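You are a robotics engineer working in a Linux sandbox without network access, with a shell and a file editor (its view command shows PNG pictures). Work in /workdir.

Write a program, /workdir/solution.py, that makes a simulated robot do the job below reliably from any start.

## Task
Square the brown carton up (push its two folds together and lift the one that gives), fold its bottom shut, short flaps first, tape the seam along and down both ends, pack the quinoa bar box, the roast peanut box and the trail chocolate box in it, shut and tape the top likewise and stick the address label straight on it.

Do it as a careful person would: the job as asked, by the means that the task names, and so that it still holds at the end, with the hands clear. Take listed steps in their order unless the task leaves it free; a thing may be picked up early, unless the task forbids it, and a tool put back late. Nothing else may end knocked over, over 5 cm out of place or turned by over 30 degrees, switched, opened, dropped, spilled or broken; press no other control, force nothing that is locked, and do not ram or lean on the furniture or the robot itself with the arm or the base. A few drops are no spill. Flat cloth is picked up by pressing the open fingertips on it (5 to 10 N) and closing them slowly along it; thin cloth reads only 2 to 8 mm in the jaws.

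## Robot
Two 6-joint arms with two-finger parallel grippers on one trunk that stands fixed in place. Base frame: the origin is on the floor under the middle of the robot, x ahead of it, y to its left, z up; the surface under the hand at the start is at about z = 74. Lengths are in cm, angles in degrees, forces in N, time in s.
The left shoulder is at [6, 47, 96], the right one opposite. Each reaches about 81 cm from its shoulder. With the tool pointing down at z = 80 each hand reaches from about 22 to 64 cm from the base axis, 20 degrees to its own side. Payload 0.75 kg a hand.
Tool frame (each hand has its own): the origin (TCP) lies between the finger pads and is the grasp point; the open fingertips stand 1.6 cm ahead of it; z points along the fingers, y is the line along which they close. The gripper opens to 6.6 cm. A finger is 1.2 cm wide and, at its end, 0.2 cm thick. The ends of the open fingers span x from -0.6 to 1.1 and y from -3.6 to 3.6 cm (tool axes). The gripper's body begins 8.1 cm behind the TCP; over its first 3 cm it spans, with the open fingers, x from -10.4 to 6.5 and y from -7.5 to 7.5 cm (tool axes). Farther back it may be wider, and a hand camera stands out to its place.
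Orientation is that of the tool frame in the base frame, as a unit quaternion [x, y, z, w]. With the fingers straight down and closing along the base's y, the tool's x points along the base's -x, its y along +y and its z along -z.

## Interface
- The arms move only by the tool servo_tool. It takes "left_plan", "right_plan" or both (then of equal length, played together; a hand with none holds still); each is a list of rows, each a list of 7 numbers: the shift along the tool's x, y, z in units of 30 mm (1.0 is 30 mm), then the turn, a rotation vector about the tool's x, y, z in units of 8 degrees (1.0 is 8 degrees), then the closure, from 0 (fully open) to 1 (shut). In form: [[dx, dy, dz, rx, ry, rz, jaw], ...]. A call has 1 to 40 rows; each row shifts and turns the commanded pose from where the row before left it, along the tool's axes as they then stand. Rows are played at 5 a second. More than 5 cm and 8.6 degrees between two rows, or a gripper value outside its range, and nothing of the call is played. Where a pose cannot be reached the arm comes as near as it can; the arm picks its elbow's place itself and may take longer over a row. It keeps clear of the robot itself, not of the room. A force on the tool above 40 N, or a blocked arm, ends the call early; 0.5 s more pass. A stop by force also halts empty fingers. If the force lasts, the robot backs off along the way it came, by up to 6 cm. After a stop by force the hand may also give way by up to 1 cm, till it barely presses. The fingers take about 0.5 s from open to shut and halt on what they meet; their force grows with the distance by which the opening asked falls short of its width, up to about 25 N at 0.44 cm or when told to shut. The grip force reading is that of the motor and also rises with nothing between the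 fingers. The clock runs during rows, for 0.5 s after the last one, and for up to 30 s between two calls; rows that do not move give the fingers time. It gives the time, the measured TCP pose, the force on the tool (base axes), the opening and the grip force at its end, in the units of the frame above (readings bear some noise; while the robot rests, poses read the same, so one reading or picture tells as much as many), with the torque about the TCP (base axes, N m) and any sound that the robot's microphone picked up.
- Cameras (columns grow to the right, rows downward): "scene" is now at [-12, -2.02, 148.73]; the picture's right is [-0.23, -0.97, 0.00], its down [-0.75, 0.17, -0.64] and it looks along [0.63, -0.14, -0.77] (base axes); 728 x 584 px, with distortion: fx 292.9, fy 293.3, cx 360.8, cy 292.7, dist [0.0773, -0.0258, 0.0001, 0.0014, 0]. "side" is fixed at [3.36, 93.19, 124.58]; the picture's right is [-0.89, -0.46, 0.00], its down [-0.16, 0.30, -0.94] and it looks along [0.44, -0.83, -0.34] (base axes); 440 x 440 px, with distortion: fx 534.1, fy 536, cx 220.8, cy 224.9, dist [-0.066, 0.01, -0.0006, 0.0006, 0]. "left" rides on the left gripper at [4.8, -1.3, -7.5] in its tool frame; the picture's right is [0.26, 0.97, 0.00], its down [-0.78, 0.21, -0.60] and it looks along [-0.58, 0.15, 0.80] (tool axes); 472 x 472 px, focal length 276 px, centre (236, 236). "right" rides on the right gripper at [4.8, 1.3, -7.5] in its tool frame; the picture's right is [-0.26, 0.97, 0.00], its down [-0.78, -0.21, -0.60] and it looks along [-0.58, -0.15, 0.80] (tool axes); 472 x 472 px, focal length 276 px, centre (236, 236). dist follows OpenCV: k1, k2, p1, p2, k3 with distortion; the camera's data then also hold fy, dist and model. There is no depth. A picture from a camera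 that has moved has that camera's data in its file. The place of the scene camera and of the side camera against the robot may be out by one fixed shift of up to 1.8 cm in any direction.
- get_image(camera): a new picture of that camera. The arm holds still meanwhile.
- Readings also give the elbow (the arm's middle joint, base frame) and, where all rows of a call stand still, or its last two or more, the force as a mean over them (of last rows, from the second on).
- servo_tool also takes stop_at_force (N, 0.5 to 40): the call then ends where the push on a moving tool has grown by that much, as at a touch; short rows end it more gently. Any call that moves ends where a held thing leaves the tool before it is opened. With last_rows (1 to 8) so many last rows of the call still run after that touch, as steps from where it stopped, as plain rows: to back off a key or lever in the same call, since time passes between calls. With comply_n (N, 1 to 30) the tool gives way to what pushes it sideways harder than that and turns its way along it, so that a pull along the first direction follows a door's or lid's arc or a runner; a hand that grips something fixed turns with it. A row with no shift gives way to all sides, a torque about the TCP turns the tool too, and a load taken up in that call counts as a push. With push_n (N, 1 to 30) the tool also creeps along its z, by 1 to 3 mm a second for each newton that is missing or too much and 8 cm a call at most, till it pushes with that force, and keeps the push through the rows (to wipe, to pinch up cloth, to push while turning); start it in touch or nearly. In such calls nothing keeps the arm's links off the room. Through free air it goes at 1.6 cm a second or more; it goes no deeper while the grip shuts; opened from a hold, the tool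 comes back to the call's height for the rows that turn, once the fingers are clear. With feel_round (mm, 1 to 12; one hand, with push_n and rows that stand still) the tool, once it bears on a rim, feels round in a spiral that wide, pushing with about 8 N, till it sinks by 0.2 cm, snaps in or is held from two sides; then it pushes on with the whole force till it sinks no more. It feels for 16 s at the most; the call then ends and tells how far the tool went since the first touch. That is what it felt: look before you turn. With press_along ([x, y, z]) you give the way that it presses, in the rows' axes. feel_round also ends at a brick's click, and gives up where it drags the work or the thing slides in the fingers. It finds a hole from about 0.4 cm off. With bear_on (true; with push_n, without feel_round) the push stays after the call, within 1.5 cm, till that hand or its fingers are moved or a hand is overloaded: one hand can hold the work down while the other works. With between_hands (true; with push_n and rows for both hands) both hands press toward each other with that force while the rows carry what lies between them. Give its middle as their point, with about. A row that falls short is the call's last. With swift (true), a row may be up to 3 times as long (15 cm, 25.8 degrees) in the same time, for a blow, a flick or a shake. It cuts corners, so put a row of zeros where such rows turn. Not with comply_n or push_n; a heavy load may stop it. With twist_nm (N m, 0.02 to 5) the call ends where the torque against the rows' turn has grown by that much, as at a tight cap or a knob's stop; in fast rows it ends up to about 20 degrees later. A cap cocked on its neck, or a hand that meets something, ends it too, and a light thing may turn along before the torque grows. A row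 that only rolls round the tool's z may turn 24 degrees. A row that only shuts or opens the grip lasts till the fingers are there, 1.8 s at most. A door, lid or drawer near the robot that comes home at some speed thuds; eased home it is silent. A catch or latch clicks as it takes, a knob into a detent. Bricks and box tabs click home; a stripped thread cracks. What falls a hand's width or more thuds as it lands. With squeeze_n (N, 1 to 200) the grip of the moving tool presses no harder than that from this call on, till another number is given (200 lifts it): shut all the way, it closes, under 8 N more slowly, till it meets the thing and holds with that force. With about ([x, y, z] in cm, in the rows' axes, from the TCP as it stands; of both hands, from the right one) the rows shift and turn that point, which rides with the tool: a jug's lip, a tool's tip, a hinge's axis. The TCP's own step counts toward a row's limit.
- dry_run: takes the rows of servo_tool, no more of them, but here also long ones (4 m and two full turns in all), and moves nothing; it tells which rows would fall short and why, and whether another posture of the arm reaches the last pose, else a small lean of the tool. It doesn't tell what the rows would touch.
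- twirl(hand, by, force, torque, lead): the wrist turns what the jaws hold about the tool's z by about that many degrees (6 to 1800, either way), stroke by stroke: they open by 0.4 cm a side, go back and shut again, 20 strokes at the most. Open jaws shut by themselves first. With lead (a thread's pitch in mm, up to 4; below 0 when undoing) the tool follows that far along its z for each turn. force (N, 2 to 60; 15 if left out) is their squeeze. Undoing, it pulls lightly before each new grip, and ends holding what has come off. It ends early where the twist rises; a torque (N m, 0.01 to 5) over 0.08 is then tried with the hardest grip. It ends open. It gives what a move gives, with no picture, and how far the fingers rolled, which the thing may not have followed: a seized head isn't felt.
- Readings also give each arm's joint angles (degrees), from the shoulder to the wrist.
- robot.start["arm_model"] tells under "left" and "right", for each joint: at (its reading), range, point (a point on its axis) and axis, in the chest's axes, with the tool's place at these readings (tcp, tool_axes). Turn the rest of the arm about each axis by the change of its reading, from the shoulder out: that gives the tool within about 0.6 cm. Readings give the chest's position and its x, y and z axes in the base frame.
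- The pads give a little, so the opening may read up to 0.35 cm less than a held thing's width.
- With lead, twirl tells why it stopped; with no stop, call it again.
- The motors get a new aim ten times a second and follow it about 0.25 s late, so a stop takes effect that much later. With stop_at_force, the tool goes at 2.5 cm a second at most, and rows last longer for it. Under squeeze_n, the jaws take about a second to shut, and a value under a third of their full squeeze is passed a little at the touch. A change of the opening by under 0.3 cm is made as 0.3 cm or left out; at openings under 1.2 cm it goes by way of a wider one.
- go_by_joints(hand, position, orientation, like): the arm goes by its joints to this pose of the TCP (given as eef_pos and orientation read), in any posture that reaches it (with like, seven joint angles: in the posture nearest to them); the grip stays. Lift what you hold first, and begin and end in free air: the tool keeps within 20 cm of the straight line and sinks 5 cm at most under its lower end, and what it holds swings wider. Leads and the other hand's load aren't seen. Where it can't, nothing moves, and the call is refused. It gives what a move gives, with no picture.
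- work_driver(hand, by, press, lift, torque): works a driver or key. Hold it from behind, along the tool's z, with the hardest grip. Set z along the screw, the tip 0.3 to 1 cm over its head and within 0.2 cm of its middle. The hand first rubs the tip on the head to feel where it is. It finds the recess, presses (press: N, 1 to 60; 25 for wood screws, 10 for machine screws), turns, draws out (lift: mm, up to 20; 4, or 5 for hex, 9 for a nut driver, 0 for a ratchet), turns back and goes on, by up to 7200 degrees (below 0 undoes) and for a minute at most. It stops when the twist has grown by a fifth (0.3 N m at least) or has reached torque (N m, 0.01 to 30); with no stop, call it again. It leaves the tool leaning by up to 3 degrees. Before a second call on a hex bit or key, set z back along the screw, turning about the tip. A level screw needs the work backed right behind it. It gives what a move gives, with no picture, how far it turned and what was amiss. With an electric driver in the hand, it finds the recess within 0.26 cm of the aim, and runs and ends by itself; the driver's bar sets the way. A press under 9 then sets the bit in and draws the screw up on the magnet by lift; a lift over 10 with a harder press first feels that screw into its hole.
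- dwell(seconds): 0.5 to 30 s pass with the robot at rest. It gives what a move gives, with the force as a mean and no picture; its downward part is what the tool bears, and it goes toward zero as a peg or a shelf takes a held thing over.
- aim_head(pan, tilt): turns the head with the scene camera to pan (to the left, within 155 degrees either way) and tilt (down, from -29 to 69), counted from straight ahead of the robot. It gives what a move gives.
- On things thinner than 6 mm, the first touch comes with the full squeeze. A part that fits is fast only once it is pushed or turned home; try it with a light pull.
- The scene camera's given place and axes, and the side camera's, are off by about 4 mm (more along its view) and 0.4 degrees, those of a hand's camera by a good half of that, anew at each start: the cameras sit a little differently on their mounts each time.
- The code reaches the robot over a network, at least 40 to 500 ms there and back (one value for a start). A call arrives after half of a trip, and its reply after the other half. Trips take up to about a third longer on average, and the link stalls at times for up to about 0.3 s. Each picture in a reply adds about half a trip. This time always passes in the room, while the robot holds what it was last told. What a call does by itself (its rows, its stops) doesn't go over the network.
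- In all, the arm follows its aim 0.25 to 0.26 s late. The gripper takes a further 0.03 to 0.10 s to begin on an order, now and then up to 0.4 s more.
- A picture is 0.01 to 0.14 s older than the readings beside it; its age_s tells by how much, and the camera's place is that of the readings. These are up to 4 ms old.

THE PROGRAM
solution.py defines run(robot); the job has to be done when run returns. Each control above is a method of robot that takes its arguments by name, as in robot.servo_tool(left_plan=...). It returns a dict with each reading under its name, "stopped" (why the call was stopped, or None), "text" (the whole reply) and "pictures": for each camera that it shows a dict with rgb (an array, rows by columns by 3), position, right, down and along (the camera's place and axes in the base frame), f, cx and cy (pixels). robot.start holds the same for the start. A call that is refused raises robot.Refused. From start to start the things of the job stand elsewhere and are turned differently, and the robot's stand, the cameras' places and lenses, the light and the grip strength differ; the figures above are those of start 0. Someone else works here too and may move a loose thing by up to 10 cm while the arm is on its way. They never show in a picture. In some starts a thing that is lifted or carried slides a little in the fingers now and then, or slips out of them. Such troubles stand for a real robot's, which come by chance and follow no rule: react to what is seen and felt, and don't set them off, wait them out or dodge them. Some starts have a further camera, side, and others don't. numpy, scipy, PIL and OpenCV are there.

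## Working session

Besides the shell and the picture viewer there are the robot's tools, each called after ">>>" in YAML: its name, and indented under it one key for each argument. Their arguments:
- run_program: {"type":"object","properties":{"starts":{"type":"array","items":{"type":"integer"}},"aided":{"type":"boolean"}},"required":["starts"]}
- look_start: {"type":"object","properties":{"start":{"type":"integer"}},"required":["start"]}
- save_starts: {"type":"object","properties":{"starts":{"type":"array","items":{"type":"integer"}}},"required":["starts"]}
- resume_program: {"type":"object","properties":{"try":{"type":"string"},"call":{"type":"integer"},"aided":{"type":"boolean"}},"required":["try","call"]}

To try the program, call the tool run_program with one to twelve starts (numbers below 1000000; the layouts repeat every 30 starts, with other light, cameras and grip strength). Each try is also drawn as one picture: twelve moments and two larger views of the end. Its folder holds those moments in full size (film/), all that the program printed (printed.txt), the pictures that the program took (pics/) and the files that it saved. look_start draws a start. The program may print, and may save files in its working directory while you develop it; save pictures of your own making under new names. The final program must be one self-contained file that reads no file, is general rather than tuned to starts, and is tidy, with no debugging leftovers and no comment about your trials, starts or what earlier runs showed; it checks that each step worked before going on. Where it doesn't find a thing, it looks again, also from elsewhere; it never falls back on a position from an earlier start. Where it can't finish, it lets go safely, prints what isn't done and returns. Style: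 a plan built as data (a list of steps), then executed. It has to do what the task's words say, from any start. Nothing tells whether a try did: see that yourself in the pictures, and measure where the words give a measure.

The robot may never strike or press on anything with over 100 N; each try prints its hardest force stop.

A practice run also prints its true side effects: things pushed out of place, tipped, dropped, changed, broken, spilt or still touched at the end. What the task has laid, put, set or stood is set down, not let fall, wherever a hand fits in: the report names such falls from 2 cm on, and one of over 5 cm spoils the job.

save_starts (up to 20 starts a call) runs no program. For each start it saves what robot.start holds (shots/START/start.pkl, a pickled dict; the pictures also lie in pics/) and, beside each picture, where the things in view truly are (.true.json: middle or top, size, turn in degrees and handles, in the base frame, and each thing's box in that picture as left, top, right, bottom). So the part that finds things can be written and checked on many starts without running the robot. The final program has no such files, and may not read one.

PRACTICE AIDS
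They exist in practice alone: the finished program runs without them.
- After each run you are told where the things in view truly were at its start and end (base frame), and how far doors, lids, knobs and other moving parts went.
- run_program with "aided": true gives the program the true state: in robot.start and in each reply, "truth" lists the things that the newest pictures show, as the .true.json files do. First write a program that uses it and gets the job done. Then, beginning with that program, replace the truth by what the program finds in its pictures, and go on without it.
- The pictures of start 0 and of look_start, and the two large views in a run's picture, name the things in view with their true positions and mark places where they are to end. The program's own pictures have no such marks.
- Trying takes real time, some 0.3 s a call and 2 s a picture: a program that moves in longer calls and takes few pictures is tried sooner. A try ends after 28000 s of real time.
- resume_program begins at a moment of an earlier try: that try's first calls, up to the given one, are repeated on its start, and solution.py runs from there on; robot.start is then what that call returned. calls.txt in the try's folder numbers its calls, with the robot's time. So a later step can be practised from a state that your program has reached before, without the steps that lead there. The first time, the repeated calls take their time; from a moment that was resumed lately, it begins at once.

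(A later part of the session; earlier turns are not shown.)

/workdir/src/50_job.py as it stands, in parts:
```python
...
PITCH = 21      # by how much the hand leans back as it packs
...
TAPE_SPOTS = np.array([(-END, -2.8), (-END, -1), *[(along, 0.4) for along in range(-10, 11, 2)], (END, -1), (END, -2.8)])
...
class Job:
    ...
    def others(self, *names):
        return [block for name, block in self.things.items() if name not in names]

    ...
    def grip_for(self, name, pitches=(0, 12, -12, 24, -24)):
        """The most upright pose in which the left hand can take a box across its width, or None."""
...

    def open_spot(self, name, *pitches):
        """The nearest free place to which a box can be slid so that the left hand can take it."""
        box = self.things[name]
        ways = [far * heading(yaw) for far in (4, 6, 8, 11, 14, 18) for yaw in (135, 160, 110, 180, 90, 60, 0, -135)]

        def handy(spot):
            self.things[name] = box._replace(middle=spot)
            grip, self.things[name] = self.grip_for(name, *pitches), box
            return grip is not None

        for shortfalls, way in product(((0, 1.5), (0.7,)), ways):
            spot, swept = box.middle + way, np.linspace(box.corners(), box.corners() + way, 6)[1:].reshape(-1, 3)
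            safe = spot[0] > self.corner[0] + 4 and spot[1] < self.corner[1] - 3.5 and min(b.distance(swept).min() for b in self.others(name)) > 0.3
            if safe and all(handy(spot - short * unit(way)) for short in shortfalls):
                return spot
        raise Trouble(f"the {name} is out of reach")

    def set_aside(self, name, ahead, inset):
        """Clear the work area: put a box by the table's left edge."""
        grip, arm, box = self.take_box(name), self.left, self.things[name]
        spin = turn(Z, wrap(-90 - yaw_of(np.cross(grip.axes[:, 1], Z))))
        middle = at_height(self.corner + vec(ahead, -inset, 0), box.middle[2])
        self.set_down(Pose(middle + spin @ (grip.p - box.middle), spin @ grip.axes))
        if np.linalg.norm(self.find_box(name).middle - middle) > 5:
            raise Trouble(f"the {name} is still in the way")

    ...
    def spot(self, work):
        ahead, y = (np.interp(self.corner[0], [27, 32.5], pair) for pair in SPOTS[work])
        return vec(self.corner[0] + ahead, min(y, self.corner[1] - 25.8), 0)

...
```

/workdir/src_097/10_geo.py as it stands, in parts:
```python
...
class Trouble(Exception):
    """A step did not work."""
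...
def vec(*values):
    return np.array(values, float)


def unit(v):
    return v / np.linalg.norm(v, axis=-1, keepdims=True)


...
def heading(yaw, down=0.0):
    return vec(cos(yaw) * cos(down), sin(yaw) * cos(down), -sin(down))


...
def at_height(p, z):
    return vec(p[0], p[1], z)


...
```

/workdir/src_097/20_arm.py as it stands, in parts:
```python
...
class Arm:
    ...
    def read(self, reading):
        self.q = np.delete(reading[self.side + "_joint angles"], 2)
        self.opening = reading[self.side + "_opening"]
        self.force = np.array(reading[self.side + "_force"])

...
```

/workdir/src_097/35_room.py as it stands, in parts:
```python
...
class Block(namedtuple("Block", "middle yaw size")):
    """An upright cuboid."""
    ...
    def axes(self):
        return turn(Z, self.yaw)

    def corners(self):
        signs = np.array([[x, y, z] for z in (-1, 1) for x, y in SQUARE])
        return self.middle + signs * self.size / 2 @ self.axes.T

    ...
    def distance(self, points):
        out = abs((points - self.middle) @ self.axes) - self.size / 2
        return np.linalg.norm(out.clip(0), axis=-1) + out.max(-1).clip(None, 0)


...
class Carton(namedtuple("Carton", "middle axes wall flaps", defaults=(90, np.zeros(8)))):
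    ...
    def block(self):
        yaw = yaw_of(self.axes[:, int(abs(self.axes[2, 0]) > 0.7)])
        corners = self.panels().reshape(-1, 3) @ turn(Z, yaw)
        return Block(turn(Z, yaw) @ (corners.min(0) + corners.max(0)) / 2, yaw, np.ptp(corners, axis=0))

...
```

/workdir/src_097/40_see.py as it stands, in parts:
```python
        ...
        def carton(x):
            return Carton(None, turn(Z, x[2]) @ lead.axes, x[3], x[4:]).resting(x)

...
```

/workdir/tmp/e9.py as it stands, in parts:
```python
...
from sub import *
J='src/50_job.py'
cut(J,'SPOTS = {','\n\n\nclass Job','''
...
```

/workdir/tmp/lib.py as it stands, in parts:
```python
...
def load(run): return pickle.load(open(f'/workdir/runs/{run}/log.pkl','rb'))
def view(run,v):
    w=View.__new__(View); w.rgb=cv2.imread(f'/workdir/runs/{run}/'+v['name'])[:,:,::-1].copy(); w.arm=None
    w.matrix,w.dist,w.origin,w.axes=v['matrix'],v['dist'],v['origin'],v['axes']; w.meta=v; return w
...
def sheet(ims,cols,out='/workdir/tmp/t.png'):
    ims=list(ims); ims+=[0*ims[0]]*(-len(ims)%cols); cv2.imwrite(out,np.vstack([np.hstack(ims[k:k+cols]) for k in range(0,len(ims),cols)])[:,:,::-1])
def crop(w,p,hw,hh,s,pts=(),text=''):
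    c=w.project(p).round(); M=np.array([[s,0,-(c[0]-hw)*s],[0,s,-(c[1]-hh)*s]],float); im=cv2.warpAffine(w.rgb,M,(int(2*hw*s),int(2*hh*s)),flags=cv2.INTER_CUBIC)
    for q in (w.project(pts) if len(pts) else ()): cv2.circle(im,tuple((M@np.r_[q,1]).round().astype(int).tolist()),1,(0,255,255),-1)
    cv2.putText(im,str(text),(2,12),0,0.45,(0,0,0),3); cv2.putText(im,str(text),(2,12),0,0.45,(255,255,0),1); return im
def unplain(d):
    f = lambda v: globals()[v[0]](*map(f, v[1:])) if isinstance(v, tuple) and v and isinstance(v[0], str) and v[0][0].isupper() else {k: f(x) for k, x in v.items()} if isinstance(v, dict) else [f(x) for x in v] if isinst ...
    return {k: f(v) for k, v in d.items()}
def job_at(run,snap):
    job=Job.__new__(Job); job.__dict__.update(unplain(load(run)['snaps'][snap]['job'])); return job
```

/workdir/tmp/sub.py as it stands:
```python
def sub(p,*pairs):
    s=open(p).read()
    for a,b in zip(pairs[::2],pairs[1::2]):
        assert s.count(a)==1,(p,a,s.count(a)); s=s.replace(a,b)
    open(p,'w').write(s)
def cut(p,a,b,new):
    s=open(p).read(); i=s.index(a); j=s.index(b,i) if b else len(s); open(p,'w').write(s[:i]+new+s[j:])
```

```bash
cd /workdir && cat src/60_tape.py src/20_arm.py src/dev_pre.py src/dev_post.py; ls exp; cat exp/diag.py
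```

```text
class TapeRun:
    """One run of the tape gun: up the far wall, along the seam and down the near wall."""

    def __init__(self, job):
        self.job, self.body, self.arm = job, job.body, job.right
        self.trim = 0.0     # sideways correction that has proved to lay tape
        self.sink = 0.0     # how far below its goal the roller should ride to press hard enough

    def roll(self, along, up, lean, facing=0, force=0.0):
        """The hand's pose with the roller on a spot of the seam's line and the gun leaning toward its way."""
        rim, yaw = self.job.carton.seam
        way, side = heading(yaw), heading(yaw + 90)
        normal, ahead = Z * cos(facing) + way * sin(facing), -Z * cos(lean) - way * sin(lean)
        axes = np.column_stack([ahead, np.cross(side, ahead), side]) @ self.job.gun_hold.T
        roller = rim + way * along + side * self.trim + Z * (CARD + up) + normal * ROLLER_RADIUS
        return Pose(roller - axes @ self.arm.lever, axes, 0.0, -normal * force)

    def go(self, *spots, step=0.5):
        self.body.go(self.arm, *[self.roll(*spot) for spot in spots], step=step, swing=4, free=False)

    def steer(self, *spots):
        self.body.insist({self.arm: [self.roll(*spot) for spot in spots]}, normal=Z, step=0.5, swing=4)

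    def gauge(self, least=5.5, bare=False):
        """See how the gun sits in the hand and where the carton stands; tells whether the gun showed clearly.

        Unless the gun is bare, the tape that trails from the roller hides all but its sideways shift.
        """
        job, arm, hand, view = self.job, self.arm, self.arm.pose, self.job.look()
        axes = hand.axes @ job.gun_hold
        middle, axes, clarity = fit_held_gun(view, hand.p + hand.axes @ arm.lever - axes @ ROLLER, axes)
        if clarity > least:
            shift = (middle + axes @ ROLLER - hand.p - hand.axes @ arm.lever) @ axes * vec(bare, bare, 1)
            job.gun_hold = hand.axes.T @ axes if bare else job.gun_hold @ turn(Y, -np.degrees(shift[2] / (ROLLER - GUN_GRIP)[0]))
            arm.lever = arm.lever + job.gun_hold @ shift
        job.glance(view)
        return clarity > 3

    def tries(self, rips=1):
        """Counts the tries of a stroke, the later ones a little to either side, till the tape has been heard to unroll."""
        trim, self.body.sounds = self.trim, ""
        for again, self.trim in enumerate([trim] + sorted((0, -0.9, 0.9), key=lambda other: abs(other - trim))):
            yield again
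            if self.body.sounds.count("rip") >= rips:
                return
        self.trim = trim

    def on_wall(self, out, lean, start, stop, least):
        """Roll over an end wall with no more force than it takes, since that force pries the grip open."""
        def spot(up, force=0.0):
            return END * out, up, lean, 90 * out, force

        self.go(spot(start))
        for force in range(least, 14, 2):
            self.go(spot(start, force))
            if "rip" in self.body.sounds:
                self.body.sounds = "rip"        # the stroke has to unroll tape too, however many presses did
                break
        self.go(spot(start, force + 1), spot(stop, force + 1), spot(stop), step=0.3)

    @staticmethod
    def on_top(along, up=0.0, force=0.0):
        return along, up, np.interp(along, [-10, -3, 4, 9, 11], [0, 8, 20, 36, 42]), 0, force

    def touch_down(self, along):
        self.steer(*[self.on_top(along, 0.8)] * 2)
        self.gauge()
        self.steer(*[self.on_top(along, 0.8)] * 2)
        self.sink = np.clip(self.arm.lag[2] + 0.75, -0.4, 0.45)
        self.go(self.on_top(along), self.on_top(along, 0, 12))
        self.press_on(along)

    def press_on(self, along):
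        """Roll on along the top; how deep the hand sinks there tells where the roller truly is."""
        self.steer(self.on_top(along, 0, 12))
        if along < 9:
            self.arm.lever = self.arm.lever + self.arm.pose.axes[2] * np.clip(self.arm.lag[2] - self.sink, -0.3, 0.5)

    def along_top(self, *stations):
        for start, stop in zip(stations, stations[1:]):
            for again in self.tries():
                if again:
                    self.go(self.on_top(stop), self.on_top(stop, 0.8))
                    self.touch_down(max(start - 1, -10.2))
                self.press_on(stop + 0.5 * (again > 0 and stop < 9))

    def far_half(self):
        for lean in range(-25, 0, 4):
            above = (-END - 2.5, 3, lean + 10, -90)
            if inverse("right", *self.roll(*above)[:2])[2] > STRAIGHT - 5:
                break
        self.body.go(self.arm, *self.arm.through(inverse("right", *self.roll(*above)[:2])))
        for again in self.tries(2):
            self.go(above, step=1.0)
            if not self.gauge(bare="rip" not in self.body.sounds):
                raise Trouble("the tape gun has shifted in the hand")
            self.go(above, (-END - 2, -4.2, lean, -90), step=1.5)
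            self.on_wall(-1, lean, -4.2, -0.5, 10 if again else 9)
        self.go((-END - 0.5, 1.8, lean / 2, -90))
        self.touch_down(-10.2)
        self.along_top(-10.2, -7.6, -5.2, -2.8)

    def near_half(self):
        self.gauge()
        self.along_top(-2.8, -0.3, 2.3, 4.9, 7.5, 10.1)
        self.trim += 0.5        # the tape's pull draws the soft waist aside
        self.go((END - 0.5, 0, 44, 0, 4), (END + 1.2, 0, 50))
        self.steer(*[(END + 0.8, 0, 56, 90)] * 2)
        for again in self.tries(2):
            self.go((END + 0.5, -1.9, 62, 90))
            self.body.relax()
            if again:
                self.gauge(1.5)
            self.on_wall(1, 62, -1.9, -5.7, 9 if again else 7)
        self.cut()
        self.go((END + 3, -4, 36, 90), (END + 3, 6, 25, 90), (0, 8, 10), step=1.5)

    def cut(self):
        """Tip the gun till its blade meets the wall and the tape is heard to part."""
        self.body.sounds = ""
        for force in (5, 8, 11):
            self.go((END, -4.4, 50, 90), (END + 0.4, -4, 34, 90, force), (END + 0.4, -4, 36, 90))
            if "snap" in self.body.sounds:
                break

# A waypoint: tool centre, tool axes, opening (None keeps each as it is) and the force to bear with.
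Pose = namedtuple("Pose", "p axes gap push", defaults=(None, None, None, np.zeros(3)))


def tip_pose(tip, axes, gap=None, push=np.zeros(3)):
    return Pose(tip - axes[:, 2] * TIP, axes, gap, push)


class Arm:
    """One arm in true coordinates; zero errors, friction and sag are allowed for in what it is told."""

    def __init__(self, side, reading):
        self.side = side
        self.zero = np.zeros(6)         # true minus read joint angles
        self.mount = np.zeros(6)        # shift and turn of the hand camera on its mount
        self.drift = np.zeros(6)        # direction in which each joint last moved
        self.lever = Z * TIP            # where a push acts, in the tool's axes
        self.read(reading)
        self.gap = OPEN if self.opening > OPEN - 0.4 else 0.0
        self.settle()

    def read(self, reading):
        self.q = np.delete(reading[self.side + "_joint angles"], 2)
        self.opening = reading[self.side + "_opening"]
        self.force = np.array(reading[self.side + "_force"])

    @property
    def pose(self):
        return Pose(*forward(self.side, self.q + self.zero), self.gap)

    @property
    def tip(self):
        return self.pose.p + self.pose.axes[:, 2] * TIP

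    @property
    def lag(self):
        """How far the point where the tool bears is held back from its goal."""
        return self.goal.p - self.pose.p + (self.goal.axes - self.pose.axes) @ self.lever

    def aim_for(self, q):
        return forward(self.side, q + FRICTION * self.drift - sag(q))

    def settle(self):
        """Take the present pose as the goal; true while nothing but a carried load acts on the tool."""
        self.goal, self.aim, self.strain = self.pose, self.aim_for(self.q), np.zeros(6)

    def joints_for(self, pose):
        """Joint angles of a pose, wound up so far that the soft joints bear its push."""
        q = inverse(self.side, pose.p, pose.axes)
        spindles, places = linkage(q)[2:]
        point, push = MIRROR[self.side] @ (pose.p + pose.axes @ self.lever), MIRROR[self.side] @ pose.push
        return q + self.strain + GIVE * (np.cross(point - places, push) * spindles).sum(1)

    def stiffen(self, normal=None):
        """Wind the joints up by what they lag, against a force that was not foreseen; not along a given normal."""
        q = inverse(self.side, *self.goal[:2])
        if normal is None:
            self.strain = np.clip(self.strain + 0.8 * (q - self.q - self.zero) * (STRAIN > 0), -STRAIN, STRAIN)
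        else:
            short = inverse(self.side, self.goal.p + self.lag - normal * (self.lag @ normal), self.goal.axes) - q
            self.strain = np.clip(self.strain + 0.7 * short, -STRAIN[0], STRAIN[0])

    def row(self, pose):
        q = self.joints_for(pose)
        self.drift = np.clip(self.drift + (q - self.joints_for(self.goal)) / 0.15, -1, 1)
        (p0, axes0), (p1, axes1) = self.aim, self.aim_for(q - self.zero)
        self.goal, self.aim, self.gap = pose, (p1, axes1), pose.gap
        return [*map(float, axes0.T @ (p1 - p0) / 3), *map(float, turn_of(axes0.T @ axes1) / 8), 1 - pose.gap / OPEN]

    def through(self, *stops):
        """Waypoints that take the joints evenly from one set of angles to the next."""
        stops = [inverse(self.side, *self.pose[:2]), *stops]
        return [Pose(*forward(self.side, q)) for a, b in zip(stops, stops[1:])
                for q in np.linspace(a, b, int(abs(b - a).max() / 6) + 2)[1:]]

    def leg(self, start, end):
        """Waypoints between two poses: on a straight line if the joints can follow it, else joint by joint."""
        q0, q1 = inverse(self.side, *start[:2]), inverse(self.side, *end[:2])
        count = int(max(abs(q1 - q0).max() / 12, np.linalg.norm(end.p - start.p) / 6)) + 2
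        shares, spin = np.linspace(0, 1, count + 1), turn_of(start.axes.T @ end.axes)
        curved = [Pose(*forward(self.side, q0 + (q1 - q0) * t), end.gap) for t in shares]
        straight = [Pose(start.p + (end.p - start.p) * t, start.axes @ turn(spin, t) if np.linalg.norm(spin) < 20 else pose.axes, end.gap)
                    for t, pose in zip(shares, curved)]
        joints = np.array([inverse(self.side, *pose[:2]) for pose in straight])
        fits = reach(self.side, straight) > min(reach(self.side, [start, end]) - 1, 0) and abs(np.diff(joints, axis=0)).max() < 30
        return (straight if fits else curved)[1:-1] + [end]


class Body:
    """Moves one or both arms through waypoints."""

    def __init__(self, robot):
        self.robot, self.sounds, self.stirred = robot, "", True
        self.left, self.right = self.arms = Arm("left", robot.start), Arm("right", robot.start)

    def move(self, paths, step=3.0, swing=6.0, free=True, alarms=2, **options):
        """Play {arm: waypoints} in step with each other.  Give free=False for a move that begins in contact.

        The move goes on after so many false alarms of force from a nearly straight arm.
        """
        for arm in paths:
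            if free:
                arm.settle()
        tracks = {arm: [arm.goal] for arm in paths}
        for k in range(max(map(len, paths.values()))):
            legs = {}
            for arm, path in paths.items():
                a, b = tracks[arm][-1], path[min(k, len(path) - 1)]
                b = Pose(*(old if new is None else new for old, new in zip(a, b)))
                legs[arm] = a, b, turn_of(a.axes.T @ b.axes)
            count = int(max(max(np.linalg.norm(b.p - a.p) / step, np.linalg.norm(w) / swing,
                                np.linalg.norm(b.push - a.push) / 3) for a, b, w in legs.values()) + 0.95) or 1
            for arm, (a, b, w) in legs.items():
                tracks[arm] += [Pose(a.p + (b.p - a.p) * t, a.axes @ turn(w, t), b.gap, a.push + (b.push - a.push) * t)
                                for t in np.arange(1, count + 1) / count]
        for arm, track in tracks.items():
            if reach(arm.side, track) < min(reach(arm.side, [arm.pose, arm.goal]) - 1, -2.5):
                raise Trouble(f"the {arm.side} arm cannot reach that far")
        for k in range(1, len(next(iter(tracks.values()))), 40):
            plans = {arm.side + "_plan": [arm.row(pose) for pose in track[k:k + 40]] for arm, track in tracks.items()}
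            elbows = {arm: arm.q[2] for arm in paths}
            stopped = self.note(self.robot.servo_tool(**plans, **options))["stopped"]
            if stopped:
                rest = {arm: [arm.goal] for arm in self.arms}
                for arm in self.arms:
                    arm.settle()
                alarm = re.search(r"row (\d+) \((\w+) hand\): the force", stopped)
                if not (alarm and alarms and any(arm.side == alarm[2] and min(elbows[arm], arm.q[2]) < STRAIGHT for arm in paths)):
                    raise Trouble("the move was stopped: " + stopped)
                rest.update({arm: track[k + int(alarm[1]) - 1:] or track[-1:] for arm, track in tracks.items()})
                return self.move(rest, min(step, 1.0), swing, alarms=alarms - 1, **options)

    def insist(self, paths, normal=None, **options):
        """Play waypoints one by one, each time making up for the lag so far."""
        for stage in zip(*paths.values()):
            self.move({arm: [pose] for arm, pose in zip(paths, stage)}, free=False, **options)
            for arm in paths:
                arm.stiffen(normal)

    def relax(self):
        for arm in self.arms:
            arm.strain = np.zeros(6)

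    def go(self, arm, *path, **options):
        self.move({arm: path}, **options)

    def fly(self, goals):
        """Take {arm: pose} through free air."""
        self.move({arm: arm.leg(arm.pose, pose) for arm, pose in goals.items()})

    def wait(self, seconds):
        self.note(self.robot.dwell(seconds=seconds))

    def note(self, reply):
        for arm in self.arms:
            arm.read(reply)
        self.sounds, self.stirred = self.sounds + str(reply.get("heard") or ""), True
        return reply


# ---------------------------------------------------------------- DEV
import sys, pickle, base64, traceback, zlib
np.set_printoptions(precision=1, suppress=True, linewidth=170)
class Proxy:
    def __init__(s, r, n=0):
        s.r, s.n, s.start, s.Refused, s.T, s.log, s.views, s.snaps, s.fresh, s.step = r, n, r.start, r.Refused, {}, [], [], {}, {}, ''
        s.note(r.start)
    def note(s, r):
        s.fresh = {t['name'].replace('brown carton ', ''): t for t in r.get('truth', [])}; s.T.update(s.fresh)
    def __getattr__(s, k):
        def f(**kw):
            s.n += 1; r = getattr(s.r, k)(**kw); s.note(r)
            if k != 'get_image':
                s.log.append(dict(n=s.n, k=k, aim={a.side: a.aim for a in s.arms}, goal={a.side: tuple(a.goal) for a in s.arms}, r={a: b for a, b in r.items() if a not in ('pictures', 'truth')}))
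                x = [l for l in r.get('text', '').split('\n') if l and not l.startswith(('left', 'right', 'chest', 'head', 'time', 'stop', 'truth'))]
                x = [l for l in x if not l.startswith('heard')]
                if x: print('   #%d' % s.n, ' '.join(x)[:200])
            return r
        return f
    def save(s): pickle.dump(dict(log=s.log, views=s.views, snaps=s.snaps), open('log.pkl', 'wb'))

_look = Job.look
def look(s, arm=None, tag=''):
    v = _look(s, arm); r = s.robot; name = '%03d%s%s.png' % (r.n, 's' if arm is None else arm.side[0], tag)
    cv2.imwrite(name, v.rgb[:, :, ::-1])
    r.views.append(dict(name=name, step=r.step, origin=v.origin, axes=v.axes, matrix=v.matrix, dist=v.dist, truth=r.fresh, side=arm and arm.side, lever=s.right.lever,
                        q={a.side: a.q + a.zero for a in s.body.arms}, gap={a.side: a.opening for a in s.body.arms}, world=plain(s.__dict__)))
    return v
Job.look = look
def plain(d):
    f = lambda v: (type(v).__name__, *map(f, v)) if hasattr(v, '_fields') else {k: f(x) for k, x in v.items()} if isinstance(v, dict) else [f(x) for x in v] if isinstance(v, list) else v.copy() if isinstance(v, np.ndarray) else v
    return {k: f(v) for k, v in d.items() if k not in ('robot', 'body', 'left', 'right', 'put_back')}
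def unplain(d):
    f = lambda v: globals()[v[0]](*map(f, v[1:])) if isinstance(v, tuple) and v and isinstance(v[0], str) and v[0][0].isupper() else {k: f(x) for k, x in v.items()} if isinstance(v, dict) else [f(x) for x in v] if isinstance(v, list) else v
    return {k: f(v) for k, v in d.items()}
def snap(s, name):
    r = s.robot; r.snaps[name] = dict(n=r.n, job=plain(s.__dict__), arms=[plain(a.__dict__) for a in s.body.arms], T=dict(r.T), reading=r.log[-1]['r'] if r.log else SNAP and SNAP['reading'])
NOTES = open('notes.txt', 'w')
def say(*a): print('#%d' % JOB.robot.n, *a, file=NOTES, flush=True)
def arms(s): return ' '.join('%s lag%s F%s' % (a.side[0].upper(), a.lag, a.force.round()) for a in s.body.arms)
def truth(s):
    F = s.robot.fresh; c = F.get('brown carton')
    return '' if not c else ' '.join(map(str, ['T', c['centre'], c['yaw'], c['tilt'], *['%s%s=%.0f' % (k[0], k.split()[1][0], v['now']) for k, v in F.items() if 'now' in v and abs(v['now']) > 2.5 and k != 'back wall']]))
def hook(cls, name, after=None, before=None):
    old = globals()[name] if cls is None else getattr(cls, name)
    def new(*a, **k):
        if before: before(*a, **k)
        r = old(*a, **k)
        if after: after(r, *a)
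        return r
    new.__name__ = name
    globals().__setitem__(name, new) if cls is None else setattr(cls, name, new)
def roller(job):
    rim, yaw = job.carton.seam; a = job.right; P = a.pose; o = 'roller %s' % ((P.p + P.axes @ a.lever - rim - Z * CARD) @ turn(Z, yaw)); g = job.robot.fresh.get('red tape gun')
    if g:
        m = vec(*g['centre']); d = m - g['handles'][0]; w = unit(np.cross(d, -P.axes[:, 1])); u = turn(w, -10.55) @ unit(d)
        o += ' true %s' % ((m + 14.15 * u - 5.05 * np.cross(w, u) - rim - Z * CARD) @ turn(Z, yaw))
    return o
HEARD = [0]
def rolled(_, run, *spots):
    if PICS > 1: JOB.look(None, 'roll')
    S = [e['r'].get('heard') for e in JOB.robot.log]; say('  ', tuple(round(float(x), 1) for x in spots[-1]), run.trim or '', roller(JOB), run.arm.force.round(), run.arm.opening, ' '.join(x for x in S[HEARD[0]:] if x)); HEARD[0] = len(S)
PICS = 0
hook(None, 'fit_carton', lambda r, *a: say('carton', r[0].middle, 'yaw %.0f wall %.0f q %.2f' % (r[0].block().yaw, r[0].wall, r[1]), r[0].flaps[r[0].upper].round(), truth(JOB)))
hook(None, 'fit_held_gun', lambda r, v, m, A: say('   gauge', (r[0] + r[1] @ ROLLER - m - A @ ROLLER) @ A, 'q %.0f' % r[2]))
hook(None, 'taped', lambda r, *a: say('taped', r.astype(int)))
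hook(None, 'solve_errors', lambda r, *a: say('cal', r[1:]))
hook(TapeRun, 'go', rolled); hook(TapeRun, 'steer', rolled)
hook(Body, 'wait', None, lambda *a: (PICS and JOB.look(None, 'hold'), say('  hold', arms(JOB), truth(JOB))))
_init = Trouble.__init__
def tinit(s, m): _init(s, m); say('TROUBLE', m, [(f.name, f.line[:60]) for f in traceback.extract_stack()[-5:-2]], arms(JOB)); print('#%d' % JOB.robot.n, JOB.robot.step, 'TROUBLE', m[:150]); 'FAKE' in globals() or JOB.look(None, 'trouble')
Trouble.__init__ = tinit
def steps(job, first=0, last=99):
    for k, (what, actions) in list(enumerate(plan()))[first:last + 1]:
        snap(job, str(k)); job.robot.step = '%d %s' % (k, actions[-1][0].__name__); say('--', k, what)
        t = carry_out(job, actions)
        if t is not None: print('GAVE UP', what, t); return False
    return True
def run(robot):
    global JOB
    if SNAP: robot.start = {**SNAP['reading'], **robot.start}
    r = Proxy(robot, SNAP['n'] if SNAP else 0); JOB = job = Job(r); r.arms = job.body.arms
    if SNAP:
        job.__dict__.update(unplain(SNAP['job'])); r.T = {**SNAP['T'], **r.T}
        for a, d in zip(job.body.arms, SNAP['arms']): a.__dict__.update(unplain(d))
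    try:
        dev(job)
    except Exception:
        tb = traceback.extract_tb(sys.exc_info()[2]); print('>> #%d' % r.n, repr(sys.exc_info()[1]), [(f.name, f.lineno) for f in tb[3:]], tb[-1].line[:150])
    snap(job, 'end'); r.save(); print('end at call', r.n, r.step)
all.py
c1.py
creep.py
diag.py
e1.py
e10.py
e11.py
e2.py
e3.py
e4.py
e5.py
e6.py
e7.py
e8.py
e9.py
f1.py
f2.py
f3.py
f4.py
f5.py
f6.py
f7.py
f8.py
f9.py
g1.py
g2.py
g3.py
g4.py
g5.py
g6.py
g7.py
g8.py
gs.py
h1.py
h2.py
h3.py
k1.py
lib0.py
part.py
roll.py
roll2.py
roll3.py
roll4.py
shear.py
su.py
truth.py
PICS = 1
def dev(job):
    steps(job, int(FROM) if SNAP else 0)
```

```bash
cd /workdir && cat tmp/lib.py tmp/sub.py; cat tmp/mc.sh tmp/fall.sh; grep -n "fold_long\|fold_short" tmp/fake.py; cat src/37_poses.py; cat tmp/fl3.py; cat tmp/brief.sh
```

```text
import pickle,glob,sys,os,numpy as np,cv2
np.set_printoptions(precision=1,suppress=True,linewidth=200)
exec(''.join(open(f).read() for f in sorted(glob.glob('/workdir/src/[0-8]*.py'))))
def load(run): return pickle.load(open(f'/workdir/runs/{run}/log.pkl','rb'))
def view(run,v):
    w=View.__new__(View); w.rgb=cv2.imread(f'/workdir/runs/{run}/'+v['name'])[:,:,::-1].copy(); w.arm=None
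    w.matrix,w.dist,w.origin,w.axes=v['matrix'],v['dist'],v['origin'],v['axes']; w.meta=v; return w
def named(run,name): return view(run,next(v for v in load(run)['views'] if v['name'].startswith(name)))
import json
STARTS=sorted(int(s) for s in os.listdir('/workdir/shots'))
def shot(s,cam='scene'):
    r=pickle.load(open(f'/workdir/shots/{s}/start.pkl','rb')); T={t['name']:t for f in glob.glob(f'/workdir/shots/{s}/pics/*.true.json') for t in json.load(open(f))['things']}
    return View(r['pictures'][cam]),T
def blk(t): return Block(vec(*t['centre']),t['yaw'],vec(*t['size']))
def sheet(ims,cols,out='/workdir/tmp/t.png'):
    ims=list(ims); ims+=[0*ims[0]]*(-len(ims)%cols); cv2.imwrite(out,np.vstack([np.hstack(ims[k:k+cols]) for k in range(0,len(ims),cols)])[:,:,::-1])
def crop(w,p,hw,hh,s,pts=(),text=''):
    c=w.project(p).round(); M=np.array([[s,0,-(c[0]-hw)*s],[0,s,-(c[1]-hh)*s]],float); im=cv2.warpAffine(w.rgb,M,(int(2*hw*s),int(2*hh*s)),flags=cv2.INTER_CUBIC)
    for q in (w.project(pts) if len(pts) else ()): cv2.circle(im,tuple((M@np.r_[q,1]).round().astype(int).tolist()),1,(0,255,255),-1)
    cv2.putText(im,str(text),(2,12),0,0.45,(0,0,0),3); cv2.putText(im,str(text),(2,12),0,0.45,(255,255,0),1); return im
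def unplain(d):
    f = lambda v: globals()[v[0]](*map(f, v[1:])) if isinstance(v, tuple) and v and isinstance(v[0], str) and v[0][0].isupper() else {k: f(x) for k, x in v.items()} if isinstance(v, dict) else [f(x) for x in v] if isinstance(v, list) else v
    return {k: f(v) for k, v in d.items()}
def job_at(run,snap):
    job=Job.__new__(Job); job.__dict__.update(unplain(load(run)['snaps'][snap]['job'])); return job
def sub(p,*pairs):
    s=open(p).read()
    for a,b in zip(pairs[::2],pairs[1::2]):
        assert s.count(a)==1,(p,a,s.count(a)); s=s.replace(a,b)
    open(p,'w').write(s)
def cut(p,a,b,new):
    s=open(p).read(); i=s.index(a); j=s.index(b,i) if b else len(s); open(p,'w').write(s[:i]+new+s[j:])
export OMP_NUM_THREADS=1; seq $1 $2 | xargs -P2 -I{} sh -c 'echo "{}: $(SEED={} python3 tmp/fake.py 1 2>&1 | cut -c1-400 | grep -v "^end at call.*26 stick_label $" | tail -5)"' | grep -v ": $"
export OMP_NUM_THREADS=1; for s in ${@:-0 1 2 3 4 5 6 7 8 9 10 11}; do echo $s; done | xargs -P2 -I{} sh -c 'echo "{}: $(python3 tmp/fake.py {} 2>&1 | cut -c1-400 | tail -4)"'
56:    if 'fold_long' in who and 'check_flaps' in who: g = g._replace(middle=g.middle + OFF)
59:    if 'check_flaps' in who: g = jitter(g, 2.5, 4) if 'fold_short' in who else jitter(g, 1.2, 3)


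# ---------------------------------------------------------------- hand poses

def flap_press(side, rim, yaw, short, astride=False):
    """How a hand folds the flap on its side: gives its pose as a function of the flap's angle.

    Astride, the upper fingertip folds, and the lower one ends on the wall, where it can brace the carton.
    """
    out = heading(yaw if short else yaw - 90) * (1 if side == "left" else -1)
    half, moment = (LONG / 2, 22) if short else (WIDE / 2, 30)
    abreast = short and not astride
    pitches = [15, 32, 45, 72] if abreast else [22, 53, 51, 51] if astride else [22, 31, 38, 38]
    levers = [6, 4.2, 3.6] if abreast else [6, 4.6, 4.6]

    def press(skew, flip, angle, share=1.0, off=0.0, radius=None, brace=0.0):
        up, normal = Z * cos(angle) - out * sin(angle), out * cos(angle) + Z * sin(angle)
        pitch, lever = np.interp(angle, [0, 50, 90, 152], pitches), np.interp(angle, [30, 100, 135], levers)
        axes, lower = frame(heading(yaw_of(-out) + skew, pitch), x=-Z), heading(yaw_of(-out), pitch + 90)
        if astride:
            axes = turn(lower, -skew) @ frame(heading(yaw_of(-out), pitch), y=flip * lower)
        tip = rim + out * half + up * (radius or lever) + normal * (CARD + off + 0.6 * abs(axes[:, 0] @ normal))
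        push = (normal + Z * (0 if radius else 0.3 * max(cos(angle), 0))) * share * moment / lever + out * brace * moment / levers[0]
        return tip_pose(tip + astride * lower * OPEN / 2, axes, OPEN if short or astride else 0.0, -push)

    def room(style):
        stages = [(0, 0, 3), (0, 0, 0, 3), (25,), (50, 0, 2.5), (50,), (90,)] + [(152,)] * abreast
        return min(reach(side, [press(*style, *stage) for stage in stages]), 7) - abs(style[0]) / 15

    return partial(press, *max(product((0,) if abreast else range(0, 50, 5), (1, -1)), key=room))


def flap_pinch(side, rim, yaw, angle, flip, along=0.0, skew=0.0):
    """A hand pinching the edge of the long flap on one side."""
    out = heading(yaw - 90 if side == "left" else yaw + 90)
    up = Z * cos(angle) - out * sin(angle)
    return Pose(rim + out * (WIDE + CARD) / 2 + heading(yaw) * along + up * (FLAP - 2.2),
                frame(-up, x=flip * heading(yaw)) @ turn(Y, skew), 0.0)


def straddle(rim, yaw, up=0.0, force=0.0):
    """The left hand with a fingertip on each long flap."""
    return tip_pose(rim + heading(yaw) * 4 + Z * (0.75 + up), frame(heading(yaw + 180, 55), x=-Z), OPEN, -Z * force)


def steady(rim, yaw, up=0.0, force=0.0):
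    """The left hand on the left flap, out of the tape gun's way."""
    poses = [tip_pose(rim + heading(yaw - 90) * 5.8 + heading(yaw) + Z * (0.8 + up), frame(heading(yaw + 90 + skew, 45), x=-Z), 0.0, -Z * force)
             for skew in (45, 35, 25, 15, 0)]
    return poses[max([0] + [k for k, pose in enumerate(poses) if reach("left", [shifted(pose, Z * (4 - up))]) > 6])]


def handle_grip(spot, yaw, pitch, flip=1):
    """A hand that holds the tape gun's handle from above."""
    return Pose(spot, frame(heading(yaw, pitch), y=flip * heading(yaw + 90)), 0.0)


def label_grip(label, skew, up=0.0, gap=0.0):
    """The left hand pinching a label's near edge, lifted along the arc of peeling."""
    tip = label.middle + label.axes @ vec(1.2 - LABEL[0] / 2 + min(up, 6.5) ** 2 / 21, 1.5 * sin(skew), 0.3 + up)
    return tip_pose(tip, label.axes @ turn(Y, 17 + min(up, 4) * 2.5) @ frame(heading(-skew), y=-Z), gap)
exec(open('/workdir/tmp/lib.py').read())
for run in sorted(os.listdir('/workdir/runs')):
    if run<sys.argv[1]: continue
    try: L=load(run)
    except Exception: continue
    S=L['snaps']; arms=S['end']['arms']; o=[]
    for k in ('8','9','10','12','20','21','22','24'):
        if k not in S: continue
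        a=S[k]['n']; b=S.get(str(int(k)+1),S['end'])['n']; m=[]
        for i,side in enumerate(('left','right')):
            E=[e for e in L['log'] if a<e['n']<=b]
            m.append(max(np.linalg.norm(e['goal'][side][0]-forward(side,np.delete(e['r'][side+'_joint angles'],2)+arms[i]['zero'])[0]) for e in E))
        F=max(np.linalg.norm(e['r'][s+'_force']) for e in E for s in ('left','right'))
        o.append('%s: %.1f %.1f F%.0f'%(k,*m,F))
    print(run,' | '.join(o))
# brief.sh RUN: notes without repeated carton sightings
awk '{k=$2=="carton"?"c":"o"; if (k=="c" && p=="c" && substr($1,2)-n<2) {n=substr($1,2); next} if ($2!="--") {p=k; n=substr($1,2)} print}' runs/$1/notes.txt | grep -v "carton.*90. 90. 90. 90" | sed -e 's/  */ /g' | cut -c1-${2:-150}
```

```bash
cd /workdir && sed -i "s/if 'fold_long' in who and 'check_flaps' in who/if 'fold_pair' in who and JOB.robot.step.split()[0] in ('12','24') and 'check_flaps' in who/; s/if 'fold_short' in who else/if JOB.robot.step.split()[0] in ('9','21') else/" tmp/fake.py && cat > tmp/os.py <<'E'
exec(open('/workdir/tmp/lib.py').read())
job=job_at('097_start47','end')
print(job.corner)
for k,b in job.things.items(): print(k,b.middle,round(b.yaw),b.size)
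name='quinoa bar box'
print(job.grip_for(name,(PITCH,)))
for p in (0,12,-12,24,-24,21): print(p, job.grip_for(name,(p,)) is not None)
try: print(job.open_spot(name,(PITCH,)))
except Trouble as t: print(t)
E
python3 tmp/os.py; grep -n "BOXES" src/35_room.py | head -3; sed -n 1,60p src/35_room.py
```

```text
[27.5 25.2 74. ]
gun [ 50.9 -68.3  76.9] 12 [30.7 12.5  5.8]
carton [34.7 -1.7 82.9] -7 [23.3 24.6 17.9]
label [55.5 -5.5 81.5] -4 [11.4  7.6  0. ]
feeder [58.3 -5.7 77.8] -4 [11.8 12.   7.5]
roast peanut box [32.7 20.9 76. ] 89 [7.5 5.2 4. ]
quinoa bar box [38.6 22.7 75.9] 89 [9.  4.8 3.8]
trail chocolate box [51.9 19.6 75.5] 90 [10.   4.5  3. ]
None
0 False
12 False
-12 False
24 False
-24 False
21 False
the quinoa bar box is out of reach
62:BOXES = {"roast peanut box": (vec(7.5, 5.2, 4.0), RED), "quinoa bar box": (vec(9.0, 4.8, 3.8), GREEN),

# ---------------------------------------------------------------- things and clearance

SQUARE = np.array([[-1, -1], [1, -1], [1, 1], [-1, 1]])


class Block(namedtuple("Block", "middle yaw size")):
    """An upright cuboid."""

    @property
    def axes(self):
        return turn(Z, self.yaw)

    def corners(self):
        signs = np.array([[x, y, z] for z in (-1, 1) for x, y in SQUARE])
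        return self.middle + signs * self.size / 2 @ self.axes.T

    def panels(self):
        return self.corners()[[[4, 5, 6, 7], [0, 1, 5, 4], [1, 2, 6, 5], [2, 3, 7, 6], [3, 0, 4, 7]], :]

    def distance(self, points):
        out = abs((points - self.middle) @ self.axes) - self.size / 2
        return np.linalg.norm(out.clip(0), axis=-1) + out.max(-1).clip(None, 0)


TABLETOP = Block(vec(60, 0, TABLE - 5), 0, vec(200, 300, 10))
TRUNK = Block(vec(8.3, 0, 78.5), 0, vec(20, 120, 10))


def hand_points(pose):
    """Points on the skin of a hand: fingers, rail, both cameras and the wrist."""
    points = [(0.2 + x * (0.6 + 0.2 * d), y * (pose.gap / 2 + 0.3 + 0.2 * d), TIP - d)
              for d in np.arange(0, 9.8, 0.8) for x in (-1, 0, 1) for y in (-1, 1)]
    for xs, ys, zs in (((-2, 2), np.linspace(-7.5, 7.5, 9), (-8.1, -11.1)), ((3.5, 6.5), (-3, 0, 3), (-7.2, -10)),
                       ((-6.5, -8.5, -10.4), (-2.2, 0, 2.2), (-8.1, -13)), ((-3, 3), (-3, 3), (-14, -17, -20, -23))):
        points += [(x, y, z) for x in xs for y in ys for z in zs]
    return pose.p + np.array(points) @ pose.axes.T


def clearance(poses, blocks):
    points = np.vstack([hand_points(pose) for pose in poses])
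    return min(block.distance(points).min() for block in blocks)


def reach(side, poses):
    return min(margin(side, *pose[:2]) for pose in poses)


def shifted(pose, by, gap=None):
    return Pose(pose.p + by, pose.axes, pose.gap if gap is None else gap)


def backed(pose, by, gap=None):
    return shifted(pose, -by * pose.axes[:, 2], gap)


def disc(centre, radius):
    return np.array([centre + radius * heading(angle) for angle in range(0, 360, 15)])
```

```bash
cd /workdir && cat > tmp/e.py <<'E'
exec(open('tmp/sub.py').read())
sub('src/50_job.py',
"""        ways = [far * heading(yaw) for far in (4, 6, 8, 11, 14, 18) for yaw in (135, 160, 110, 180, 90, 60, 0, -135)]
""","""        ways = [far * heading(135 + yaw) for far in (4, 6, 8, 11, 14, 18) for yaw in sorted(np.arange(-180, 180, 22.5), key=abs)]
        nearest, leftmost = min(self.corner[0] + 4, box.middle[0] - 0.1), max(self.corner[1] - 3.5, box.middle[1] + 0.1)
""",
"""            safe = spot[0] > self.corner[0] + 4 and spot[1] < self.corner[1] - 3.5 and min(b.distance(swept).min() for b in self.others(name)) > 0.3
""","""            safe = spot[0] > nearest and spot[1] < leftmost and min(block.distance(swept).min() for block in self.others(name)) > 0.3
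""")
E
python3 tmp/e.py; python3 tmp/os.py | tail -1
cat > tmp/os2.py <<'E'
exec(open('/workdir/tmp/lib.py').read())
import time
rng=np.random.default_rng(int(sys.argv[1]))
for run,snapn,name in (('097_start47','16','quinoa bar box'),('097_start49','17','roast peanut box'),('097_start38','16','quinoa bar box'),('097_start38','18','trail chocolate box')):
    job=job_at(run,snapn); res={'grip':0,'slide':0,'no':[]}; b0=job.things[name]; t0=time.time(); n=0
    while n<60:
        c=job.things['carton'].middle; t=rng.uniform(0,0.6)
        b=b0._replace(middle=b0.middle+at_height((c-b0.middle)*t+rng.normal(0,3,3),0),yaw=b0.yaw+rng.normal(0,35))
        if b.middle[0]<job.corner[0]+0.5 or b.middle[1]>job.corner[1]-0.5: continue
        pts=np.array([b.middle+b.axes@(b.size/2*vec(x,y,0)) for x in (-1,-.5,0,.5,1) for y in (-1,0,1)])
        body=Block(job.carton.middle,job.things['carton'].yaw,vec(23,15.5,12))
        if min(o.distance(pts).min() for o in job.others(name,'carton')+[body])<0: continue
        n+=1; job.things[name]=b
        if job.grip_for(name,(PITCH,)) is not None: res['grip']+=1; continue
        try: job.open_spot(name,(PITCH,)); res['slide']+=1
        except Trouble: res['no'].append((*b.middle[:2].round(1),round(b.yaw)))
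    print(run,job.corner,name,job.things['carton'].middle,job.things['carton'].size,res['grip'],res['slide'],len(res['no']),np.array(res['no']).tolist(),'%.0fs'%(time.time()-t0))
E
python3 tmp/os2.py 1
```

```text
[42.6 22.7 75.9]
097_start47 [27.5 25.2 74. ] quinoa bar box [34.7 -1.7 82.9] [23.3 24.6 17.9] 12 25 23 [[38.2, 14.3, -5.0], [40.2, 12.0, 121.0], [36.4, 12.1, 120.0], [39.4, 11.5, 98.0], [41.9, 12.1, 121.0], [41.4, 11.4, 83.0], [38.9, 11.8, 76.0], [37.3, 12.5, 96.0], [38.1, 12.6, 85.0], [38.5, 12.1, 92.0], [43.1, 11.8, 65.0], [39.3, 11.2, 94.0], [44.2, 12.9, 123.0], [37.0, 12.1, 122.0], [39.0, 11.8, 112.0], [43.0, 12.3, 94.0], [43.6, 12.9, 104.0], [41.7, 13.1, 50.0], [39.1, 13.1, 62.0], [38.2, 12.4, 75.0], [41.4, 12.4, 61.0], [38.9, 12.1, 96.0], [36.5, 12.8, 99.0]] 1s
097_start49 [27.8 20.2 74. ] roast peanut box [35.  -5.9 82.9] [23.  24.6 17.9] 13 31 16 [[36.5, 6.4, 89.0], [33.6, 7.2, 74.0], [31.9, 9.9, 96.0], [34.8, 9.5, 101.0], [31.6, 8.1, 162.0], [33.6, 8.5, 51.0], [34.0, 10.0, 31.0], [29.3, 7.9, 147.0], [32.8, 8.2, 154.0], [29.4, 9.8, 87.0], [30.7, 8.9, 85.0], [36.7, 8.1, 16.0], [36.5, 7.5, 36.0], [36.2, 7.4, 124.0], [35.8, 8.3, 61.0], [32.3, 9.5, 89.0]] 1s
097_start38 [32.5 36.  74. ] quinoa bar box [37.9  1.9 82.9] [23.3 24.6 17.9] 30 26 4 [[40.1, 15.9, 51.0], [42.7, 15.9, 108.0], [44.4, 16.7, 74.0], [48.4, 16.2, 70.0]] 0s
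097_start38 [32.5 36.  74. ] trail chocolate box [37.9  1.9 82.9] [23.4 24.5 17.9] 44 13 3 [[47.1, 16.3, 88.0], [45.2, 16.5, 77.0], [45.3, 16.0, 94.0]] 0s
```

```bash
cd /workdir && cat > tmp/e.py <<'E'
exec(open('tmp/sub.py').read())
cut('src/50_job.py',"    def open_spot(","    def set_aside(",'''    def open_spot(self, name, *pitches):
        """The nearest free place to which a box can be slid so that the left hand can take it."""
        box = self.things[name]
        ways = [far * heading(135 + yaw) for far in (4, 6, 8, 11, 14, 18) for yaw in sorted(np.arange(-180, 180, 22.5), key=abs)]
        nearest, leftmost = min(self.corner[0] + 4, box.middle[0] - 0.1), max(self.corner[1] - 3.5, box.middle[1] + 0.1)

        def free(way):
            (x, y, _), swept = box.middle + way, np.linspace(box.corners(), box.corners() + way, 6)
            gaps = np.array([block.distance(swept).min(1) for block in self.others(name)])
            return x > nearest and y < leftmost and (gaps > np.minimum(gaps[:, :1] - 0.1, 0.3)).all()

        def handy(way):
            self.things[name] = box._replace(middle=box.middle + way)
            grip, self.things[name] = self.grip_for(name, *pitches), box
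            return grip is not None

        for shortfalls, way in product(((0, 1.5), (0.7,)), filter(free, ways)):
            if all(handy(way - short * unit(way)) for short in shortfalls):
                return box.middle + way
        raise Trouble(f"the {name} is out of reach")

''')
E
python3 tmp/e.py; python3 tmp/os.py | tail -1;python3 tmp/os2.py 1
```

```text
[42.6 22.7 75.9]
097_start47 [27.5 25.2 74. ] quinoa bar box [34.7 -1.7 82.9] [23.3 24.6 17.9] 12 45 3 [[38.2, 14.3, -5.0], [36.4, 12.1, 120.0], [36.5, 12.8, 99.0]] 1s
097_start49 [27.8 20.2 74. ] roast peanut box [35.  -5.9 82.9] [23.  24.6 17.9] 13 47 0 [] 1s
097_start38 [32.5 36.  74. ] quinoa bar box [37.9  1.9 82.9] [23.3 24.6 17.9] 30 30 0 [] 1s
097_start38 [32.5 36.  74. ] trail chocolate box [37.9  1.9 82.9] [23.4 24.5 17.9] 44 16 0 [] 1s
```

```bash
cd /workdir && grep -n "def taped" -A16 src/40_see.py; grep -n "taped\|TROUBLE" runs/097_start51/notes.txt | cut -c1-200; cat > tmp/tg.py <<'E'
exec(open('/workdir/tmp/lib.py').read())
run=sys.argv[1]; L=load(run); ims=[]
for v in L['views']:
    if v['side']=='right' and 'check_tape' in v['step'] and v['gap']['right']>6:
        w=view(run,v); c=unplain(v['world'])['carton']; rim,yaw=c.seam
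        if np.linalg.norm(w.origin-rim)>35: continue
        sp=rim+TAPE_SPOTS@[heading(yaw),Z]
        ims.append(crop(w,sp[1],90,90,2,sp[:-2],v['name']))
sheet(ims,3)
E
python3 tmp/tg.py 097_start51
```

```text
251:def taped(view, spots, across):
252-    """Whether tape lies at each of some spots on the seam's line: it differs in colour from the card on both sides."""
253-    saturation = colours(view.rgb)[1]
254-    card_left, left, right, card_right = sample(saturation, view.project(spots + vec(-4, -1.3, 1.3, 4)[:, None, None] * across))
255-    return (abs(left + right - card_left - card_right) > 0.15) & view.holds(spots)
256-
257-
258-def paler(view, patch, other):
259-    """Whether one flat patch has much less colour than another."""
260-    grid, saturation = np.array([(x, y, 0) for x, y in product(np.linspace(-0.3, 0.3, 12), repeat=2)]), colours(view.rgb)[1]
261-    here, there = (sample(saturation, view.project(p.middle + grid * p.size @ p.axes.T)) for p in (patch, other))
262-    return np.median(here) < 0.6 * np.median(there)
33:#207 TROUBLE the move was stopped: stopped in row 1 (right hand): the force on the tool passed its limit at 41 N (the readings are from after the stop); the commanded pose is now the measured one [
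78:#322 taped [1 1 1 1 1 1 1 1 1 1 1 1 1]
79:#324 taped [1 1 1 1 1 1 1 1 1 1 1 1 1]
147:#559 taped [1 1 1 1 1 1 1 1 1 1 1 1 1]
148:#561 taped [1 0 1 1 1 1 1 1 1 1 1 1 1]
149:#562 TROUBLE the tape has gaps [('dev', 'steps(job, int(FROM) if SNAP else 0)'), ('steps', 't = carry_out(job, actions)'), ('carry_out', 'action(job, *arguments)')] L lag[ 0.2  0.2 -0.1] F[ 3. -0.
186:#625 taped [1 1 1 1 1 1 1 1 1 1 1 1 1]
187:#627 taped [1 0 1 1 1 1 1 1 1 1 1 1 1]
188:#628 TROUBLE the tape has gaps [('dev', 'steps(job, int(FROM) if SNAP else 0)'), ('steps', 't = carry_out(job, actions)'), ('carry_out', 'action(job, *arguments)')] L lag[ 0.2 -0.  -0.3] F[ 2. -0.
225:#691 taped [1 1 1 1 1 1 1 1 1 1 1 1 1]
226:#693 taped [1 1 1 1 1 1 1 1 1 1 1 1 0]
```

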